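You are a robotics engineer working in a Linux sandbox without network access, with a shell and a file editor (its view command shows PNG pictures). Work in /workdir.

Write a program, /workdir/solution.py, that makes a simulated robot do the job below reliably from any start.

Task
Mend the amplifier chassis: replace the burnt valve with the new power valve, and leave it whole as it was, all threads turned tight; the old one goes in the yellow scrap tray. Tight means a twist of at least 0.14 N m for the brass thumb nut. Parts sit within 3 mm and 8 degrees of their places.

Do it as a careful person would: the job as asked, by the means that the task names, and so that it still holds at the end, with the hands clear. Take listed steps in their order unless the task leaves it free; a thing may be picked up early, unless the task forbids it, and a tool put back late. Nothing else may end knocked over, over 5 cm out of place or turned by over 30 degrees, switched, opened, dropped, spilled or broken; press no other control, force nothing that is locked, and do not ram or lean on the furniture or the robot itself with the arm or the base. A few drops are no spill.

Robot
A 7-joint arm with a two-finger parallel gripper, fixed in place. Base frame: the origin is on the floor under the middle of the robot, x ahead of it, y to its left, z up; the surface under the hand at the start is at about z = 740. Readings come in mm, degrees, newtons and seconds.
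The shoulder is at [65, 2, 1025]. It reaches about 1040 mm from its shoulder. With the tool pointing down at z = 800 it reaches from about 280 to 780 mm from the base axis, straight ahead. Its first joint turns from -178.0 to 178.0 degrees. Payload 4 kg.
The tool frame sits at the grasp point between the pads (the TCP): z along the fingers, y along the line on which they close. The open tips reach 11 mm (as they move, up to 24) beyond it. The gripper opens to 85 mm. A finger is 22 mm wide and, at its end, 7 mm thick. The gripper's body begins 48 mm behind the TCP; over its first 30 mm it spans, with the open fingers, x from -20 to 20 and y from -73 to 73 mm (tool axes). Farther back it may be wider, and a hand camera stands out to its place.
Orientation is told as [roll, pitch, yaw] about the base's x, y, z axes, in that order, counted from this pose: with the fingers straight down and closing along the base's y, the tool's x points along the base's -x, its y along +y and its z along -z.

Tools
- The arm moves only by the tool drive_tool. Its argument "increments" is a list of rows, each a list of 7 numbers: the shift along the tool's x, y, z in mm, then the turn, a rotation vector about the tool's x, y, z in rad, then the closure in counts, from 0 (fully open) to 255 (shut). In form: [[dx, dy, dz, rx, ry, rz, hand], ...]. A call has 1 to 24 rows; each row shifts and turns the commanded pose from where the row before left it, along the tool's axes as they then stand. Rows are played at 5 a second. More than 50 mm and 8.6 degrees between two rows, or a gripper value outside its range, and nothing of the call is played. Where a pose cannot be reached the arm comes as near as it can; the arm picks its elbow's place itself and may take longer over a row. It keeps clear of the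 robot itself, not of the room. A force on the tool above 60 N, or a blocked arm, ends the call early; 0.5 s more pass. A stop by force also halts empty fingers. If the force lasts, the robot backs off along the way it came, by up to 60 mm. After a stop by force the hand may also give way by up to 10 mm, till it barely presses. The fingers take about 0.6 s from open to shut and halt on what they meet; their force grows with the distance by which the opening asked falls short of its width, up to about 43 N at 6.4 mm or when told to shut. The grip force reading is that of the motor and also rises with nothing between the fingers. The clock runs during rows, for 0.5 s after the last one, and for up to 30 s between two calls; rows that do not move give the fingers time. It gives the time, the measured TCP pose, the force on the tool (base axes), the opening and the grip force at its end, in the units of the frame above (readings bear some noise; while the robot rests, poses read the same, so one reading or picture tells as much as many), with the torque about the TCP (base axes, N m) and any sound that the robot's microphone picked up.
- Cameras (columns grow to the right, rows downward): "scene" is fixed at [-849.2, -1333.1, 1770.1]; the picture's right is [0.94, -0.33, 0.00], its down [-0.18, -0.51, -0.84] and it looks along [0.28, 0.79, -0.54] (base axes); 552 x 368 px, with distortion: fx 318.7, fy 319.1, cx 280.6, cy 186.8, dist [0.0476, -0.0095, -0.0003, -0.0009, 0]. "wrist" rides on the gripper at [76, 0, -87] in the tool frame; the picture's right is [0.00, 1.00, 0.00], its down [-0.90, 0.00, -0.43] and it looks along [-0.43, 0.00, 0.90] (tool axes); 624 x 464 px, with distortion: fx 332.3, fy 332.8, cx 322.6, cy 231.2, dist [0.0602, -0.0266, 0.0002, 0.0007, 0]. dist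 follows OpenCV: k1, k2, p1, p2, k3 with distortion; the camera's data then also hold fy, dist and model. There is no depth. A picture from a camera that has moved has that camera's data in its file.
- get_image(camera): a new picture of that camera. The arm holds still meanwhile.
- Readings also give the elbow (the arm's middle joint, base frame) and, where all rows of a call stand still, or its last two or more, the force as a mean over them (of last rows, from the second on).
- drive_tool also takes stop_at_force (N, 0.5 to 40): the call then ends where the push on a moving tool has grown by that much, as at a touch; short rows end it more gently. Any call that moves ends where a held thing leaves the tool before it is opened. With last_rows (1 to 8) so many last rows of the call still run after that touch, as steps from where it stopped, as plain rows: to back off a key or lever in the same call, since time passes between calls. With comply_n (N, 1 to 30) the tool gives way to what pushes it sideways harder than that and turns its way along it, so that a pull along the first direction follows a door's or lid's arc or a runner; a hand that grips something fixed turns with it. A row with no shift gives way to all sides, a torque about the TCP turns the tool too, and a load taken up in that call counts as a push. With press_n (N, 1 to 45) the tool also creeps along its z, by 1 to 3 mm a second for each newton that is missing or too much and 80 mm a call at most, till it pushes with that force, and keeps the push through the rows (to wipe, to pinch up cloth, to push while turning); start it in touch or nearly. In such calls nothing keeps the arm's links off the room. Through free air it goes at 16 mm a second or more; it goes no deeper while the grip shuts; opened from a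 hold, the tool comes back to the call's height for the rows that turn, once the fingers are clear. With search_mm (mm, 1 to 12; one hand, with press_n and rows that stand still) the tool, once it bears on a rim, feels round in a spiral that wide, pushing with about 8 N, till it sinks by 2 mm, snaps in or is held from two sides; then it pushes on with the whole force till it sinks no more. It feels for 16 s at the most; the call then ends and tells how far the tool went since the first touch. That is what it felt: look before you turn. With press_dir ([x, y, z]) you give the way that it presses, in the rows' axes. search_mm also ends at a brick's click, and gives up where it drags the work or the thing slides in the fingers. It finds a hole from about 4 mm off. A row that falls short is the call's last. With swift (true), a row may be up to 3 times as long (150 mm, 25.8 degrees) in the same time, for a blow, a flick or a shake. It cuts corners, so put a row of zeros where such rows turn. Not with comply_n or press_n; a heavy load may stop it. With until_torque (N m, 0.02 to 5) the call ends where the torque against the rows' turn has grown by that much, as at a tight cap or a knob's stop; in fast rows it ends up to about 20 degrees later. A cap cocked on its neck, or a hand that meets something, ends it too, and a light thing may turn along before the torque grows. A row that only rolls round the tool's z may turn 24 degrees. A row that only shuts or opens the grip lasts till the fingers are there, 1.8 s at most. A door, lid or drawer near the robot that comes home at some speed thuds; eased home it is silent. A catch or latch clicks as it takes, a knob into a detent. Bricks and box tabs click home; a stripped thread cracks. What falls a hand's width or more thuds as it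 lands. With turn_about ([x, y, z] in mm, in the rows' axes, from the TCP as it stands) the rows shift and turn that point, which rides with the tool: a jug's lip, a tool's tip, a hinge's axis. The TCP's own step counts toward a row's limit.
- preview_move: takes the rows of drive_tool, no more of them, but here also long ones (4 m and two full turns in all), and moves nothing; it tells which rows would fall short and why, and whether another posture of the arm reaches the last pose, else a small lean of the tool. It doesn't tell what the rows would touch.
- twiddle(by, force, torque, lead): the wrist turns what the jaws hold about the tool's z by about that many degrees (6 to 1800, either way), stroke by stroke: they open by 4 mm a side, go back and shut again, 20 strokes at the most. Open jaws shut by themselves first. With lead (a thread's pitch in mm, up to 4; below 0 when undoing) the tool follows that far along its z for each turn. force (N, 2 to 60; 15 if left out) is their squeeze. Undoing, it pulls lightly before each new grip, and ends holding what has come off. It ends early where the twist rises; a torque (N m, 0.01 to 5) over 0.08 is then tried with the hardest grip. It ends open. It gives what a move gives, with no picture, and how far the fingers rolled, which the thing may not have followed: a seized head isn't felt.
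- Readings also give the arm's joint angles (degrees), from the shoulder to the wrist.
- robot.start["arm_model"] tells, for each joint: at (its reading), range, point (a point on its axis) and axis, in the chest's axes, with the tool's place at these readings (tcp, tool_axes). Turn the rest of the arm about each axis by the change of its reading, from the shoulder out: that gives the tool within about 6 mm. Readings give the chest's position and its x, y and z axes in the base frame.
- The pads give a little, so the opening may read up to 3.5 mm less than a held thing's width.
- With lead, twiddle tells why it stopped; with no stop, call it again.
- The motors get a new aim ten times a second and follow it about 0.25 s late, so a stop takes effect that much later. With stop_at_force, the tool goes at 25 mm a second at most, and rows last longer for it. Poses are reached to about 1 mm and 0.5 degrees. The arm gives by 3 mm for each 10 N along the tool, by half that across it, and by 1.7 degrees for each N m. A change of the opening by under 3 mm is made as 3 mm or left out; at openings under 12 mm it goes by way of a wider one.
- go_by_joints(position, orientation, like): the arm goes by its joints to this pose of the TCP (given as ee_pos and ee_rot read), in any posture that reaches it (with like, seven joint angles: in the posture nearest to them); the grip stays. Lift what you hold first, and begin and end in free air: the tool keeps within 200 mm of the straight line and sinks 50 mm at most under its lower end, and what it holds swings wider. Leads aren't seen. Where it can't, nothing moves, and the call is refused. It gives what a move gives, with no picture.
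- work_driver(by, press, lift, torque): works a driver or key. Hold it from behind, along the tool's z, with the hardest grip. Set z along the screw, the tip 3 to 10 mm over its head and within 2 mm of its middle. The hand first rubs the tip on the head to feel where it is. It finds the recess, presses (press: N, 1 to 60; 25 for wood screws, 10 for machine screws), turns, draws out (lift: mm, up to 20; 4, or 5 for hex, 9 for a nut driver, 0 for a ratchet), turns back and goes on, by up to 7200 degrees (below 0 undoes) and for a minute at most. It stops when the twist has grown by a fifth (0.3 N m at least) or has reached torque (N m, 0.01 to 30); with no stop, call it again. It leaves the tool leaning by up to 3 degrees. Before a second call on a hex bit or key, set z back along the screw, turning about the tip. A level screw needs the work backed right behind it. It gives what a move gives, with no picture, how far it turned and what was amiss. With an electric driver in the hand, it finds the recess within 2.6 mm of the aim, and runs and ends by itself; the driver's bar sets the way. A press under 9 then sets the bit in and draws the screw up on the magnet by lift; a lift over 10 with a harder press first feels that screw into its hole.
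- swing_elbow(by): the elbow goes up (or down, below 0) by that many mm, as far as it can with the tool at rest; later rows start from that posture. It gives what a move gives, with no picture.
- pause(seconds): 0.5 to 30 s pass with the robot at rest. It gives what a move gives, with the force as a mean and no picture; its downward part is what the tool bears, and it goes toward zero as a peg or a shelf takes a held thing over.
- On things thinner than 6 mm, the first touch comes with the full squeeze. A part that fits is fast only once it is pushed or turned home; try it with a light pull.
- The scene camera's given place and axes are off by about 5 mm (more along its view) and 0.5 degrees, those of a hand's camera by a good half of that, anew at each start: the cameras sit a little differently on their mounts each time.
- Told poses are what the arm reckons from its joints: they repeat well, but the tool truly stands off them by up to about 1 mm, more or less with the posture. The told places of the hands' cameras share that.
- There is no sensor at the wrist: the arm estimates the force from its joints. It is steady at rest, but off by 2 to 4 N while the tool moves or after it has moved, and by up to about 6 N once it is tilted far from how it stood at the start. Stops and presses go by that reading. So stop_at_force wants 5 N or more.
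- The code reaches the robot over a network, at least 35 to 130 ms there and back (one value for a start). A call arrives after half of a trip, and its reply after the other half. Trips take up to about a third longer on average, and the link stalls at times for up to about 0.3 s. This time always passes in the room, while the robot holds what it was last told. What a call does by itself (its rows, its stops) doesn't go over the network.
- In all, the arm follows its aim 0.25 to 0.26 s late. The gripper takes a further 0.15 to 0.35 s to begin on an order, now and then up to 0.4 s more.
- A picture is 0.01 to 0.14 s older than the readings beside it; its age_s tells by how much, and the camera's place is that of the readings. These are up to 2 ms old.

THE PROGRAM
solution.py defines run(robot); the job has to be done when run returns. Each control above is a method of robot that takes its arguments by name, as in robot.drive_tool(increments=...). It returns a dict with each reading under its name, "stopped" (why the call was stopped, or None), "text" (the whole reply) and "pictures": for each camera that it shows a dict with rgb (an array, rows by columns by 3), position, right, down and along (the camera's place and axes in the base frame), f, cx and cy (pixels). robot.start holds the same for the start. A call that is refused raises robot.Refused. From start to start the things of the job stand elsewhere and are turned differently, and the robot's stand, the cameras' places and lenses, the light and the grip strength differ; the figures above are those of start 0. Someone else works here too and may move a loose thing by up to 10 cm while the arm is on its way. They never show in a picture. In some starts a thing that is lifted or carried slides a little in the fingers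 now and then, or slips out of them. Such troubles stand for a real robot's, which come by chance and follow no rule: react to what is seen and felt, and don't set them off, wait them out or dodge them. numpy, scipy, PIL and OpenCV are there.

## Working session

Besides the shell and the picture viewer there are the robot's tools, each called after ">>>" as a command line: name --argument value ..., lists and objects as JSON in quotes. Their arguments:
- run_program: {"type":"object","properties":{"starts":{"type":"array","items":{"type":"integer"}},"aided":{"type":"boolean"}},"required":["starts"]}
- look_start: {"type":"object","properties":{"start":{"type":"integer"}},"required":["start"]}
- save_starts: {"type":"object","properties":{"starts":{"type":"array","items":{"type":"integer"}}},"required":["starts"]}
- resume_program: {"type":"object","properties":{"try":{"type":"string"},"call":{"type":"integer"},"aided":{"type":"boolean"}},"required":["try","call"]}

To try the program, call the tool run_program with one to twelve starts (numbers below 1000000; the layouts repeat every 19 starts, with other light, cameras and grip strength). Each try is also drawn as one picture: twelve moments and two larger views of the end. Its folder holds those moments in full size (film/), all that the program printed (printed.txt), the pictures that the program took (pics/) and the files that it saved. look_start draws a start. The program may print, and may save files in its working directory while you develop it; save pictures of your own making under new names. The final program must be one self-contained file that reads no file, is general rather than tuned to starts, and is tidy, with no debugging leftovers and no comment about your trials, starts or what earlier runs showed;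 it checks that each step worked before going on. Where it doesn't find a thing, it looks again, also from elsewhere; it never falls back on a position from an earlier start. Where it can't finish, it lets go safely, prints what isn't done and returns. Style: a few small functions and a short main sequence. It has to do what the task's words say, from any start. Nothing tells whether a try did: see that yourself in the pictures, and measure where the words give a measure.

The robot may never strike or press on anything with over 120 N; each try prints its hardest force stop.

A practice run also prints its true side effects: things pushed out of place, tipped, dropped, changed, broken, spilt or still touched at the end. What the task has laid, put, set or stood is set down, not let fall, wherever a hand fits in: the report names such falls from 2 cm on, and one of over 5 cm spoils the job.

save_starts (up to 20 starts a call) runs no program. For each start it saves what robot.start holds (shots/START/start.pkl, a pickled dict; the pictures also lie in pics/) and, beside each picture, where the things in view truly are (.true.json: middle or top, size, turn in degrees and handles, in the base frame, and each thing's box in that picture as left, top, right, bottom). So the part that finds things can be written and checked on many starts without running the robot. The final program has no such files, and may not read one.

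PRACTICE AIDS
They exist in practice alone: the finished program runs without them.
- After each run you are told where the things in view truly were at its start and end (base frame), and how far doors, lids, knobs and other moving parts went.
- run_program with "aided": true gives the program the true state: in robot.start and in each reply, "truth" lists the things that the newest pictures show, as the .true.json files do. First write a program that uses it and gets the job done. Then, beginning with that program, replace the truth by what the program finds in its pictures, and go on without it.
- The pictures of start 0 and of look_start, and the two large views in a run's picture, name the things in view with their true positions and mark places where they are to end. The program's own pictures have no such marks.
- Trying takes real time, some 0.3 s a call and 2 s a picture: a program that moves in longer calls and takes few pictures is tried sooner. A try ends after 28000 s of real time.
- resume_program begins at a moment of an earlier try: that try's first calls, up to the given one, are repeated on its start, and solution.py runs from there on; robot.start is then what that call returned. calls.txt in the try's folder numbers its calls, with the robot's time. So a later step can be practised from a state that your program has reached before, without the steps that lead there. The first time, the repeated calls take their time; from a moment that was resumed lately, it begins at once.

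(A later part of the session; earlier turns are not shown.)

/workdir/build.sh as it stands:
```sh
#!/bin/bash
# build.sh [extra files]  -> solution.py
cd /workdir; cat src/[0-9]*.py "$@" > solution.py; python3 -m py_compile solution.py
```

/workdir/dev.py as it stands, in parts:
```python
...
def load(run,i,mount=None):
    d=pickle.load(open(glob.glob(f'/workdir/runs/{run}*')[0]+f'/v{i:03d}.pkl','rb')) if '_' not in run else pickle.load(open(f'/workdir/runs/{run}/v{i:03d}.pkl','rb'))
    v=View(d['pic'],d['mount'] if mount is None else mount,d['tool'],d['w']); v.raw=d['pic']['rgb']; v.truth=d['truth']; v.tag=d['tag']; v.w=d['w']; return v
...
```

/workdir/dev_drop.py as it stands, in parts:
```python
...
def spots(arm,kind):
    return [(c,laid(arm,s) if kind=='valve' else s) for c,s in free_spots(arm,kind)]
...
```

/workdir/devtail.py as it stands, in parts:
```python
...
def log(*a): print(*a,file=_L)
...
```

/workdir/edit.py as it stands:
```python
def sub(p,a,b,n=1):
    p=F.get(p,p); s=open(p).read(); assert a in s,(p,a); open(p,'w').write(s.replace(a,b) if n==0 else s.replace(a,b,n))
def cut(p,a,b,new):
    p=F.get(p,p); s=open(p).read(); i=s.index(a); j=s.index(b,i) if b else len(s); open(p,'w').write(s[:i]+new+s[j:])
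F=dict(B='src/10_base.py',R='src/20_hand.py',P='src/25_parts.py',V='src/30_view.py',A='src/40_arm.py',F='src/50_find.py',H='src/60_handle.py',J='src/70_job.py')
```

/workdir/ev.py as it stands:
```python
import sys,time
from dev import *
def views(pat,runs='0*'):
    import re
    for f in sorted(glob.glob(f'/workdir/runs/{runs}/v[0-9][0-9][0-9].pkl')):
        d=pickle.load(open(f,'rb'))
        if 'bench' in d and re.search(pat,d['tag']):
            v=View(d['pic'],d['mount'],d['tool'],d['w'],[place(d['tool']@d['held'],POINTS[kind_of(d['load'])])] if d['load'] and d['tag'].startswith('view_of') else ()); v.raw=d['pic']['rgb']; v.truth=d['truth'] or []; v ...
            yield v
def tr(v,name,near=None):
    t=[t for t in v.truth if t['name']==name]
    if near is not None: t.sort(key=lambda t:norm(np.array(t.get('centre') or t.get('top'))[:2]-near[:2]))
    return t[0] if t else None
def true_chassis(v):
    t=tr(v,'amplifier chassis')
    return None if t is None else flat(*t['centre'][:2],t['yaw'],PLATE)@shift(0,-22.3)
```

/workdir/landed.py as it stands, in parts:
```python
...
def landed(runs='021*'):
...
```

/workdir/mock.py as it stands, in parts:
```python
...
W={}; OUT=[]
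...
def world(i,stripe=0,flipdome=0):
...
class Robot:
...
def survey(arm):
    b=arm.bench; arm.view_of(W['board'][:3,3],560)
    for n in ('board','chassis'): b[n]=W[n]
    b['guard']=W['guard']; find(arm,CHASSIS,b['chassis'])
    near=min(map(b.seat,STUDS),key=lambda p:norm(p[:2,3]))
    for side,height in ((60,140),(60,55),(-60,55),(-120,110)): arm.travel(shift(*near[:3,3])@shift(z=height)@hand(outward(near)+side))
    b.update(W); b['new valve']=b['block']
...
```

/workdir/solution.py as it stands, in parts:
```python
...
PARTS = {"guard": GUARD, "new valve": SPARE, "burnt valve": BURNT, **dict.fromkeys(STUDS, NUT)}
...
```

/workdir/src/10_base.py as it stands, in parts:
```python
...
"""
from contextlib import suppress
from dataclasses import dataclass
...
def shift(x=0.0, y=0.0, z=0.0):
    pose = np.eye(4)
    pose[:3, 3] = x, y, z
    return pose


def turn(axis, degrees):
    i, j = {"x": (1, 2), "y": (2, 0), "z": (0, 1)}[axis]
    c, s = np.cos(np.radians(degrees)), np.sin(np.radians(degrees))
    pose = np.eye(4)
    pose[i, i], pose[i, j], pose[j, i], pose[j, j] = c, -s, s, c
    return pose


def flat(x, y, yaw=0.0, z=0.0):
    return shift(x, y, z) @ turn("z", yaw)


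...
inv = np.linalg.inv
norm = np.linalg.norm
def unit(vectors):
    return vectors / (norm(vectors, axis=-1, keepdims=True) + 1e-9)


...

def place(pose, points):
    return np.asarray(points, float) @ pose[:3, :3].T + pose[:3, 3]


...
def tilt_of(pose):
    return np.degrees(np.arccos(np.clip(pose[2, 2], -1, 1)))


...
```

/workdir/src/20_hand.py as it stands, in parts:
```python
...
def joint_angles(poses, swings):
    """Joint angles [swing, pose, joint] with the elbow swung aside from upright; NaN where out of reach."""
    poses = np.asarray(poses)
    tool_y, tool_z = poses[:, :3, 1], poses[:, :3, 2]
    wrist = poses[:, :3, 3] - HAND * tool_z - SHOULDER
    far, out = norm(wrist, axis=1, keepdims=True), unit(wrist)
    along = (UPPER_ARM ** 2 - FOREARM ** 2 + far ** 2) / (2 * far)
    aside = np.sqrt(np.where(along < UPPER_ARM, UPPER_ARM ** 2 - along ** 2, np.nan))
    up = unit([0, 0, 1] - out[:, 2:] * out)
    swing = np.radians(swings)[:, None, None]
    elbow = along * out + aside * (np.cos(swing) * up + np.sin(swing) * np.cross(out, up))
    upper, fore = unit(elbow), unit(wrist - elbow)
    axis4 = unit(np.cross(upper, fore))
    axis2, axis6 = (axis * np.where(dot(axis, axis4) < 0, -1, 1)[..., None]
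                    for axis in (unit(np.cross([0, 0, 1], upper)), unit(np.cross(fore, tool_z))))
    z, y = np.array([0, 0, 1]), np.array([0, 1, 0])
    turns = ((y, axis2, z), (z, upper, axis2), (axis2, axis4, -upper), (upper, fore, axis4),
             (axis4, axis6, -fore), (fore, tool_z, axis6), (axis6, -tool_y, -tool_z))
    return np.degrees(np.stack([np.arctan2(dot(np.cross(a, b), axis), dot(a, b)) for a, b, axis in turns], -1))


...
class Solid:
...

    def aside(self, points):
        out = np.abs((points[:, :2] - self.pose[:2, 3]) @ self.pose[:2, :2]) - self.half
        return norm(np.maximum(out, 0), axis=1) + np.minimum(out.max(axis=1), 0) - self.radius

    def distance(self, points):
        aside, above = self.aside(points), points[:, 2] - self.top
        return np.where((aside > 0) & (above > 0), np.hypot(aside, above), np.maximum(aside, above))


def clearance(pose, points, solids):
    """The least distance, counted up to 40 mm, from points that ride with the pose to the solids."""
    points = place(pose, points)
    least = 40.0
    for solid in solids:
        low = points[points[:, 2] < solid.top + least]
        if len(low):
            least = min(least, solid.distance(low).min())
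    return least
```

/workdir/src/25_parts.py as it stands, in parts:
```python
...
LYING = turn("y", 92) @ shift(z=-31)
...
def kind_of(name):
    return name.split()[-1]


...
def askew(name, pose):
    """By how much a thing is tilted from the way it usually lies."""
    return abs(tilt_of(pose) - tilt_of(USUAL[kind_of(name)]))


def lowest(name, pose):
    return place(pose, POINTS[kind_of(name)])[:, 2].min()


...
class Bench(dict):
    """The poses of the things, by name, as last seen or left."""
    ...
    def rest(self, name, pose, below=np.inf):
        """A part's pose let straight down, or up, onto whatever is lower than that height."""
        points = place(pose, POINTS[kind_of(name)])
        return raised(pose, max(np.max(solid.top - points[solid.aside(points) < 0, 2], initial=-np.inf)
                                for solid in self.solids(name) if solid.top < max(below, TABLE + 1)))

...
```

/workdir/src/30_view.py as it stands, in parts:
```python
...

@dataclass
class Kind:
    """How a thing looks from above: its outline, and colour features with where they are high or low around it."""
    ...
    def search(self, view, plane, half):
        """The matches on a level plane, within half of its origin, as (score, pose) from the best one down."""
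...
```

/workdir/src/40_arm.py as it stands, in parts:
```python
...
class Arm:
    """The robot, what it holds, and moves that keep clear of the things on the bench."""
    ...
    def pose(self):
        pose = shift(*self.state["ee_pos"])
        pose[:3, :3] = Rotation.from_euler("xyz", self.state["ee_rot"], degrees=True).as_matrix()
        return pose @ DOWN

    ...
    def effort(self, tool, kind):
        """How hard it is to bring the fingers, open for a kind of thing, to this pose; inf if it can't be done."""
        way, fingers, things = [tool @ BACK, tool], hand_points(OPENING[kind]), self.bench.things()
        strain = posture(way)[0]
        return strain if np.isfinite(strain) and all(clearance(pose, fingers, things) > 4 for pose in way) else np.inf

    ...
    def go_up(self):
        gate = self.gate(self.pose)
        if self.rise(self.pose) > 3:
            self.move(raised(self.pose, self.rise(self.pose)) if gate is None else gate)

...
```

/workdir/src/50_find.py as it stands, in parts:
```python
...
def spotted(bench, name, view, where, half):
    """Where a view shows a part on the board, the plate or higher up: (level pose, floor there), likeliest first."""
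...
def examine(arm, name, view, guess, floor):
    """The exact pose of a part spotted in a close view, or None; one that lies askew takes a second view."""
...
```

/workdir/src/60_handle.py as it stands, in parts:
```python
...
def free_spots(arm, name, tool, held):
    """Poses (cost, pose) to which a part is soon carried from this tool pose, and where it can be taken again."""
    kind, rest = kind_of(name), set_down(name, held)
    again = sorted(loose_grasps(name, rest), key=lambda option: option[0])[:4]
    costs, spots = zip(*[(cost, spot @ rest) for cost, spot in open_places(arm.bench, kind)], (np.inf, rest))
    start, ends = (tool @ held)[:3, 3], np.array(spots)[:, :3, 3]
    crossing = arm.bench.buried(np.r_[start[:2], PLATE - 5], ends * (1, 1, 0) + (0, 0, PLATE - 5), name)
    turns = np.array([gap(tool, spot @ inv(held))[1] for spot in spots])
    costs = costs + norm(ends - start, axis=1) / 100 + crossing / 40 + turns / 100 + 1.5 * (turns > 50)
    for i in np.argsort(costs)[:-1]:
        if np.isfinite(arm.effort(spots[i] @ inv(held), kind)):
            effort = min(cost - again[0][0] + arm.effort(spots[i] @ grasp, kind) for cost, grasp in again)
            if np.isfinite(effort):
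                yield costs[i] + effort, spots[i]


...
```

```bash
cd /workdir && cat > p4.py <<'E'
from edit import *
sub('R','''    def aside(self, points):
        out = np.abs((points[:, :2] - self.pose[:2, 3]) @ self.pose[:2, :2]) - self.half
        return norm(np.maximum(out, 0), axis=1) + np.minimum(out.max(axis=1), 0) - self.radius

    def distance(self, points):
        aside, above = self.aside(points), points[:, 2] - self.top
        return np.where((aside > 0) & (above > 0), np.hypot(aside, above), np.maximum(aside, above))
''','''    def aside(self, points):
        x, y = np.abs((points[:, :2] - self.pose[:2, 3]) @ self.pose[:2, :2]).T
        return corner_distance(x - self.half[0], y - self.half[1]) - self.radius

    def distance(self, points):
        return corner_distance(self.aside(points), points[:, 2] - self.top)
''')
sub('R','''@dataclass
class Solid:''','''def corner_distance(a, b):
    return np.where((a > 0) & (b > 0), np.hypot(a, b), np.maximum(a, b))


@dataclass
class Solid:''')
sub('R','''    points = place(pose, points)
    least = 40.0
    for solid in solids:
        low = points[points[:, 2] < solid.top + least]
        if len(low):
            least = min(least, solid.distance(low).min())
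    return least
''','''    points, least = place(pose, points), 40.0
    points = points[points[:, 2] < max(solid.top for solid in solids) + least]
    low, high = points.T.copy().min(axis=1, initial=np.inf), points.T.copy().max(axis=1, initial=-np.inf)
    for solid in solids:
        x, y, span = *solid.pose[:2, 3], math.hypot(*solid.half) + solid.radius
        if max(low[0] - x, x - high[0], low[1] - y, y - high[1], low[2] - solid.top + span) < least + span:
            least = solid.distance(points).min(initial=least)
    return least
''')
sub('B','from contextlib','import math\nfrom contextlib')
sub('B','''def place(pose''','''def cross(a, b):
    return a[..., [1, 2, 0]] * b[..., [2, 0, 1]] - a[..., [2, 0, 1]] * b[..., [1, 2, 0]]


def place(pose''')
s=open(F['R']).read()
s=s.replace("np.cross([0, 0, 1], upper)","cross(z, upper)").replace("np.cross(","cross(").replace("    z, y = np.array([0, 0, 1]), np.array([0, 1, 0])\n","").replace("    poses = np.asarray(poses)\n","    poses, (_, y, z) = np.asarray(poses), np.eye(3)\n").replace("up = unit([0, 0, 1] - out","up = unit(z - out")
open(F['R'],'w').write(s)
E
python3 p4.py; OMP_NUM_THREADS=1 python3 -m cProfile -s tottime mock.py 1 2>&1 | grep -v "^$" | head -20 | cut -c1-220
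```

```text
         803774 function calls (787549 primitive calls) in 1.711 seconds
   Ordered by: internal time
   ncalls  tottime  percall  cumtime  percall filename:lineno(function)
     6336    0.115    0.000    0.115    0.000 solution.py:64(cross)
    88/86    0.099    0.001    0.104    0.001 {built-in method _imp.create_dynamic}
      488    0.084    0.000    0.084    0.000 {built-in method marshal.loads}
      576    0.069    0.000    0.373    0.001 solution.py:172(joint_angles)
    517/1    0.063    0.000    1.714    1.714 {built-in method builtins.exec}
       42    0.051    0.001    0.051    0.001 {built-in method builtins.compile}
    17510    0.048    0.000    0.048    0.000 {method 'reduce' of 'numpy.ufunc' objects}
      576    0.047    0.000    0.536    0.001 solution.py:198(posture)
      968    0.033    0.000    0.033    0.000 {method 'read' of '_io.BufferedReader' objects}
    88/57    0.028    0.000    0.399    0.007 {built-in method _imp.exec_dynamic}
     4609    0.026    0.000    0.046    0.000 _linalg.py:2623(norm)
     9216    0.025    0.000    0.088    0.000 solution.py:60(dot)
     1728    0.025    0.000    0.059    0.000 _type_check_impl.py:373(nan_to_num)
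     9792    0.020    0.000    0.047    0.000 fromnumeric.py:69(_wrapreduction)
     4032    0.018    0.000    0.055    0.000 solution.py:56(unit)
      970    0.018    0.000    0.018    0.000 {built-in method _io.open_code}
     2593    0.017    0.000    0.017    0.000 {built-in method posix.stat}
```

```bash
cd /workdir && cat > p5.py <<'E'
from edit import *
cut('R','    points, least = place(pose, points), 40.0','',"""    points, least = place(pose, points), 40.0
    points = np.asfortranarray(points[points[:, 2] < max((solid.top for solid in solids), default=0) + least])
    low, high = points.min(axis=0, initial=np.inf), points.max(axis=0, initial=-np.inf)
    for solid in solids:
        x, y, span = *solid.pose[:2, 3], sum(solid.half) + solid.radius + least
        if low[2] < solid.top + least and max(low[0] - x, x - high[0], low[1] - y, y - high[1]) < span:
            least = solid.distance(points).min(initial=least)
    return least
""")
sub('B','import math\n','')
E
python3 p5.py; OMP_NUM_THREADS=1 python3 -m cProfile -s tottime mock.py 1 2>&1 | grep -v "^$" | head -16 | cut -c1-220
```

```text
The amplifier is mended.
1 sim 661 calls 235 cpu 34 take new lean55 tilt39 z62 | put new(205,60)t55 | put left(-200,50)t0 | put right(-260,-90)t0 | put guard(-220,-30)t0 | take burnt lean45 tilt45 z52 | put burnt(239,-95)t25 askew22 | take new l
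         17374377 function calls (17354904 primitive calls) in 34.758 seconds
   Ordered by: internal time
   ncalls  tottime  percall  cumtime  percall filename:lineno(function)
   522395    6.671    0.000    6.749    0.000 solution.py:215(corner_distance)
   261202    3.359    0.000    6.720    0.000 solution.py:227(aside)
   232529    2.743    0.000    2.743    0.000 solution.py:63(cross)
    29624    2.599    0.000   14.497    0.000 solution.py:235(clearance)
  1076478    1.725    0.000    1.725    0.000 {method 'reduce' of 'numpy.ufunc' objects}
    21139    1.371    0.000    8.369    0.000 solution.py:171(joint_angles)
    19787    0.824    0.000   10.806    0.001 solution.py:197(posture)
    89640    0.757    0.000    0.783    0.000 solution.py:67(place)
   407345    0.746    0.000    1.036    0.000 _twodim_base_impl.py:176(eye)
   183639    0.656    0.000    1.147    0.000 _linalg.py:2623(norm)
   261193    0.614    0.000   10.722    0.000 solution.py:231(distance)
```

```bash
cd /workdir && (OMP_NUM_THREADS=1 python3 mock.py 0 2 4 6 8 10 12 14 16 18 > o1.txt 2>&1 & OMP_NUM_THREADS=1 python3 mock.py 3 5 7 9 11 13 15 17 1,90,1 > o2.txt 2>&1; wait); cat o1.txt o2.txt | grep -v "is mended" | cut -c1-330
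```

```text
0 sim 602 calls 205 cpu 26 put left(-40,110)t0 | put right(80,-70)t0 | put guard(60,50)t0 | take burnt lean45 tilt45 z52 | put burnt(249,-80)t35 askew12 | take new lean20 tilt20 z58 | put new(-107,-58)t20 | put guard(-130,-42)t0
2 sim 587 calls 202 cpu 33 put left(-260,-90)t0 | put right(100,-70)t0 | put guard(60,90)t0 | take burnt lean45 tilt45 z52 | put burnt(249,-80)t35 askew12 | take new lean20 tilt20 z58 | put new(-82,-47)t20 | put guard(-108,-35)t0
4 sim 624 calls 207 cpu 34 put left(100,-70)t0 | put right(141,30)t0 | put guard(-40,-90)t0 | take burnt lean45 tilt45 z48 | put burnt(195,-79)t35 askew12 | take new lean20 tilt20 z58 | put new(-15,31)t20 | put guard(-43,30)t0
6 sim 641 calls 224 cpu 40 take new lean55 tilt39 z44 | put new(205,60)t55 | put left(-239,-90)t0 | put right(161,-110)t0 | put guard(-0,110)t0 | take burnt lean45 tilt45 z52 | put burnt(190,-22)t35 askew12 | take new lean20 tilt20 z50 | put new(-6,-67)t20 | put guard(-34,-69)t0
8 sim 671 calls 247 cpu 47 take new lean104 tilt17 z63 | put new(52,-91)t14 | take new lean55 tilt37 z44 | put new(205,60)t55 | put left(-260,-90)t0 | put right(100,-50)t0 | put guard(60,-110)t0 | take burnt lean45 tilt45 z48 | put burnt(247,-85)t35 askew12 | take new lean35 tilt35 z46 | put new(-39,-15)t35 | put guard(-63,-29)t
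10 sim 578 calls 201 cpu 37 put left(-240,90)t0 | put right(120,-90)t0 | put guard(80,-50)t0 | take burnt lean45 tilt45 z48 | put burnt(248,-83)t35 askew12 | take new lean35 tilt35 z46 | put new(-27,9)t35 | put guard(-44,-13)t0
12 sim 649 calls 227 cpu 43 take new lean55 tilt44 z44 | put new(205,60)t55 | put left(-259,-70)t0 | put right(101,-70)t0 | put guard(-140,-110)t0 | take burnt lean45 tilt45 z52 | put burnt(249,-80)t35 askew12 | take new lean15 tilt15 z58 | put new(-46,-11)t15 | put guard(-73,-7)t0
14 sim 671 calls 247 cpu 50 take new lean104 tilt17 z57 | put new(-172,111)t14 | take new lean45 tilt47 z45 | put new(205,60)t45 | put left(-200,30)t0 | put right(-20,-111)t0 | put guard(-200,-70)t0 | take burnt lean45 tilt45 z52 | put burnt(249,-75)t35 askew12 | take new lean15 tilt15 z54 | put new(11,-17)t15 | put guard(-16,-1
16 sim 752 calls 276 cpu 46 take new lean92 tilt26 z44 | put new(104,-55)t2 | take new lean55 tilt37 z44 | put new(205,60)t55 | take new lean25 tilt25 z46 | put new(205,60)t25 | put left(100,-110)t0 | put right(100,30)t0 | put guard(60,-70)t0 | take burnt lean45 tilt45 z48 | put burnt(247,-85)t35 askew12 | take new lean25 tilt25
18 sim 656 calls 227 cpu 37 take new lean45 tilt47 z45 | put new(205,60)t45 | put left(-220,-50)t0 | put right(120,-70)t0 | put guard(-0,-110)t0 | take burnt lean45 tilt45 z48 | put burnt(249,-76)t35 askew12 | take new lean35 tilt35 z46 | put new(-13,11)t35 | put guard(-40,4)t0
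3 sim 725 calls 267 cpu 48 take new lean104 tilt18 z45 | put new(-227,94)t14 | take new lean45 tilt47 z45 | put new(205,60)t45 | take new lean20 tilt20 z46 | put new(205,60)t20 | put left(-220,-30)t0 | put right(100,-110)t0 | put guard(-180,-110)t0 | take burnt lean45 tilt45 z48 | put burnt(249,-75)t35 askew12 | take new lean15 
5 sim 698 calls 257 cpu 48 take new lean55 tilt39 z50 | put new(205,60)t55 | take new lean20 tilt20 z46 | put new(205,60)t20 | put left(100,-90)t0 | put right(120,-50)t0 | put guard(-240,10)t0 | take burnt lean45 tilt45 z48 | put burnt(247,-87)t35 askew12 | take new lean35 tilt35 z46 | put new(17,-5)t35 | put guard(-4,-23)t0
7 sim 576 calls 204 cpu 36 put left(-240,-90)t0 | put right(100,-50)t0 | put guard(40,-110)t0 | take burnt lean45 tilt45 z48 | put burnt(247,-85)t35 askew12 | take new lean35 tilt35 z46 | put new(-43,-9)t35 | put guard(-69,-20)t0
9 sim 698 calls 251 cpu 55 take new lean104 tilt12 z45 | put new(105,74)t14 | take new lean55 tilt37 z44 | put new(205,60)t55 | put left(-260,-70)t0 | put right(120,10)t0 | put guard(-180,90)t0 | take burnt lean45 tilt45 z52 | put burnt(249,-80)t35 askew12 | take new lean15 tilt15 z54 | put new(-34,-61)t15 | put guard(-62,-68)t0
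11 sim 681 calls 232 cpu 43 take new lean55 tilt44 z44 | put new(205,60)t55 | put left(-240,-70)t0 | put right(100,-30)t0 | put guard(40,-90)t0 | take burnt lean45 tilt45 z48 | put burnt(249,-76)t35 askew12 | take new lean35 tilt35 z46 | put new(-39,15)t35 | put guard(-65,6)t0
13 sim 776 calls 270 cpu 61 take new lean92 tilt26 z56 | put new(79,-22)t2 | take new lean45 tilt47 z45 | put new(205,60)t45 | take new lean25 tilt25 z46 | put new(205,60)t25 | put left(-280,-109)t0 | put right(120,-70)t0 | put guard(80,-10)t0 | take burnt lean45 tilt45 z52 | put burnt(249,-80)t35 askew12 | take new lean20 tilt2
15 sim 702 calls 241 cpu 43 take new lean55 tilt39 z44 | put new(205,60)t55 | put left(101,-70)t0 | put right(-40,-90)t0 | put guard(60,-10)t0 | take burnt lean45 tilt45 z48 | put burnt(197,-65)t35 askew12 | take new lean15 tilt15 z54 | put new(-87,-2)t15 | put guard(-107,-22)t0
17 sim 658 calls 226 cpu 41 take new lean55 tilt44 z56 | put new(205,60)t55 | put left(-259,-70)t0 | put right(100,10)t0 | put guard(-140,-90)t0 | take burnt lean45 tilt45 z52 | put burnt(249,-80)t35 askew12 | take new lean20 tilt20 z50 | put new(-68,15)t20 | put guard(-96,16)t0
1,90,1 sim 684 calls 250 cpu 33 take new lean55 tilt39 z62 | put new(205,60)t55 | take new lean20 tilt20 z46 | put new(205,60)t20 | put left(-200,50)t0 | put right(-260,-90)t0 | put guard(-220,-30)t0 | take burnt lean45 tilt45 z52 | put burnt(239,-95)t25 askew22 | take new lean20 tilt20 z58 | put new(14,-59)t20 | put guard(-13,-
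```

```bash
cd /workdir && cat > dump_land.py <<'E'
from e_reg import *
from landed import landed
class A:
    def __init__(s,b,v): s.bench=b; s.v=v
    def view_of(s,*a): return s.v
out=[]
for name,c,tilt,yaw,vs in landed():
    if c[2]<700 or len(vs)<3 or not re.search(sys.argv[1],name): continue
    b=Bench(vs[0].d['bench']); b[name]=shift(*c)
    s=spotted(b,name,vs[1],shift(*c),PARTS[name].distance/5)
    p=examine(A(b,vs[2]),name,vs[1],*s[0]) if s else None
    if p is not None and (askew(name,p)>3 or lowest(name,p)>752 or 'valve' in name): out.append((vs[0].id,name,inv(b['chassis'])@p))
    if p is None: print('none',vs[0].id,name,tilt)
pickle.dump(out,open(f'land_{sys.argv[2]}.pkl','wb')); print(len(out))
E
(OMP_NUM_THREADS=1 python3 dump_land.py 'nut|valve' a 2>&1 | grep -v Warn & OMP_NUM_THREADS=1 python3 dump_land.py guard b 2>&1 | grep -v Warn; wait)
cat > mock3.py <<'E'
"""recovery planning for landed parts: mock3.py REGEX part parts"""
from mock import *
import mock,re
cases=[c for f in 'ab' for c in pickle.load(open(f'land_{f}.pkl','rb')) if re.search(sys.argv[1],c[0]+c[1])]
for id,name,rel in cases[int(sys.argv[2])::int(sys.argv[3])]:
    i=int(id[:3])%19; world(i); r=Robot(i); OUT.clear(); t0=time.time()
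    W['new valve']=W['block']@turn('z',0)
    arm=Arm(r,Bench()); mock.survey(arm); b=arm.bench; b['new valve']=W['new valve']; arm.go_up()
    def away(n,x,y):
        W[n]=b[n]=b.rest(n,W['board']@flat(x,y,90,30))
    if 'nut' not in name: away('left nut',100,-110); away('right nut',130,-110)
    if 'valve' in name: del b['guard']
    if name=='new valve': W['burnt valve']=b['burnt valve']=b.rest('burnt valve',W['tray']@LYING,760)
    W[name]=b[name]=W['chassis']@rel
    step={'nut':partial(lay_out,name=name,grasps=partial(nut_grasps,name)),'guard':partial(lay_out,name=name,grasps=guard_grasps),'valve':scrap if 'burnt' in name else ready_spare}[kind_of(name)]
    try: step(arm)
    except Failed as e: OUT.append('FAILED '+str(e))
    print(id,name[:5],rel[:3,3].round(),'t%.0f'%tilt_of(rel),'cpu %.0f'%(time.time()-t0),' | '.join(OUT),flush=True)
E
(OMP_NUM_THREADS=1 timeout 400 python3 mock3.py . 0 2 > o1.txt 2>&1 & OMP_NUM_THREADS=1 timeout 400 python3 mock3.py . 1 2 > o2.txt 2>&1; wait); cat o1.txt o2.txt | cut -c1-330
```

```text
7
none 134:14 left nut 90.0
none 136:39 new valve 0.0
none 137:42 new valve 16.0
none 142:14 left nut 47.0
22
126:16 left  [-81. -11. 101.] t0 cpu 7 put left(-260,-70)t12
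133:12 left  [-30.  47.  13.] t0 cpu 2 FAILED the left nut is out of reach
134:19 right [-27.  13. 101.] t0 cpu 10 put right(-181,30)t0
135:12 left  [-13.  73.  71.] t0 cpu 10 put left(100,30)t0
137:28 right [ 73. -35.  13.] t0 cpu 8 put right(101,-70)t12
138:22 right [ 55.   5. 102.] t35 cpu 9 take right lean23 tilt13 z-2 | put right(100,-70)t23
139:14 left  [ 0. 48.  0.] t180 cpu 1 FAILED the left nut is out of reach
139:43 new v [147.  71. -16.] t115 cpu 3 FAILED the new valve is out of reach
141:29 burnt [  8. -55.  -3.] t129 cpu 3 take burnt lean92 tilt37 z50 | put burnt(195,-81)t2
144:28 right [ 70.  -1. 101.] t0 cpu 1 
146:14 left  [-66.  15. 101.] t0 cpu 10 put left(-280,-110)t0
126:30 guard [ -58. -114.  -54.] t179 cpu 3 take guard lean133 tilt47 z-14 | put guard(-127,-110)t78 askew55
136:22 guard [-213.   -9.  -54.] t178 cpu 5 take guard lean155 tilt25 z-12 | put guard(-208,-110)t78 askew77 | take guard lean90 tilt25 z-8 | put guard(-256,-30)t60 askew30
Traceback (most recent call last):
  File "/workdir/mock3.py", line 16, in <module>
    try: step(arm)
         ~~~~^^^^^
  File "solution.py", line 1409, in lay_out
    seen = BLOCK.sight(check_load(arm), block, 12)
    ^^^^^^^^^
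  File "solution.py", line 1390, in park
  File "solution.py", line 1382, in free_spots
    fingers, grasps = hand_points(OPENING["valve"]), []
                     ^^^^^^^^^^^^^^^^^^^^^^^^^^^^^^^^^^
ValueError: min() iterable argument is empty
126:26 right [214. -69. -44.] t90 cpu 9 take right lean90 tilt1 z-5 | put right(-260,-68)t72 askew18
133:33 new v [ 60. 145. -39.] t92 cpu 12 take new lean104 tilt28 z11 | put new(64,57)t14 | take new lean45 tilt47 z45 | put new(205,60)t45
134:31 burnt [26. 22. 16.] t92 cpu 2 FAILED the burnt valve is out of reach
136:26 burnt [36. 10. 16.] t92 cpu 2 FAILED the burnt valve is out of reach
137:37 burnt [ 27. -74. -39.] t92 cpu 2 FAILED the burnt valve is out of reach
138:30 burnt [ 26. 182. -35.] t105 cpu 5 take burnt lean130 tilt25 z11 | put burnt(195,-82)t25 askew13
139:19 right [163.  54. -41.] t48 cpu 9 take right lean22 tilt26 z-1 | put right(160,-110)t22
141:21 right [28. 51. 11.] t90 cpu 1 FAILED the right nut is out of reach
142:19 right [368. 145. -51.] t48 cpu 1 FAILED the right nut is out of reach
144:39 burnt [ 4.  3. 16.] t92 cpu 5 take burnt lean67 tilt25 z49 | FAILED no place for the burnt valve is in reach
146:19 right [189. -19. -44.] t90 cpu 8 take right lean90 tilt12 z-5 | put right(-1,-109)t72 askew18
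135:20 guard [ 0. -0. 88.] t0 cpu 1 
138:26 guard [-172.  160.  -54.] t178 cpu 5 take guard lean155 tilt25 z-12 | put guard(-193,34)t78 askew77 | take guard lean90 tilt25 z-9 | put guard(-236,10)t60 askew30
142:23 guard [ 1.  0. 88.] t0 cpu 1 
```

```bash
cd /workdir && cat > p6.py <<'E'
from edit import *
sub('H',"effort = min(cost - again[0][0] + arm.effort(spots[i] @ grasp, kind) for cost, grasp in again)",
 "effort = min((cost - again[0][0] + arm.effort(spots[i] @ grasp, kind) for cost, grasp in again), default=0)")
s=open('devtail.py').read()
if 'def print' not in s:
    s+='''import builtins as _b
def print(*a): log('PRINT',*a); _b.print(*a)
_locate=locate
def locate(arm,name):
    _locate(arm,name); p=arm.bench[name]; log('LOCATED',name,'chassis',place(inv(arm.bench['chassis']),p[:3,3]).round(),'board',place(inv(arm.bench['board']),p[:3,3]).round(),'tilt %.0f'%tilt_of(p))
'''
    open('devtail.py','w').write(s)
E
python3 p6.py; ./build.sh devtail.py
```

```text
(no output)
```

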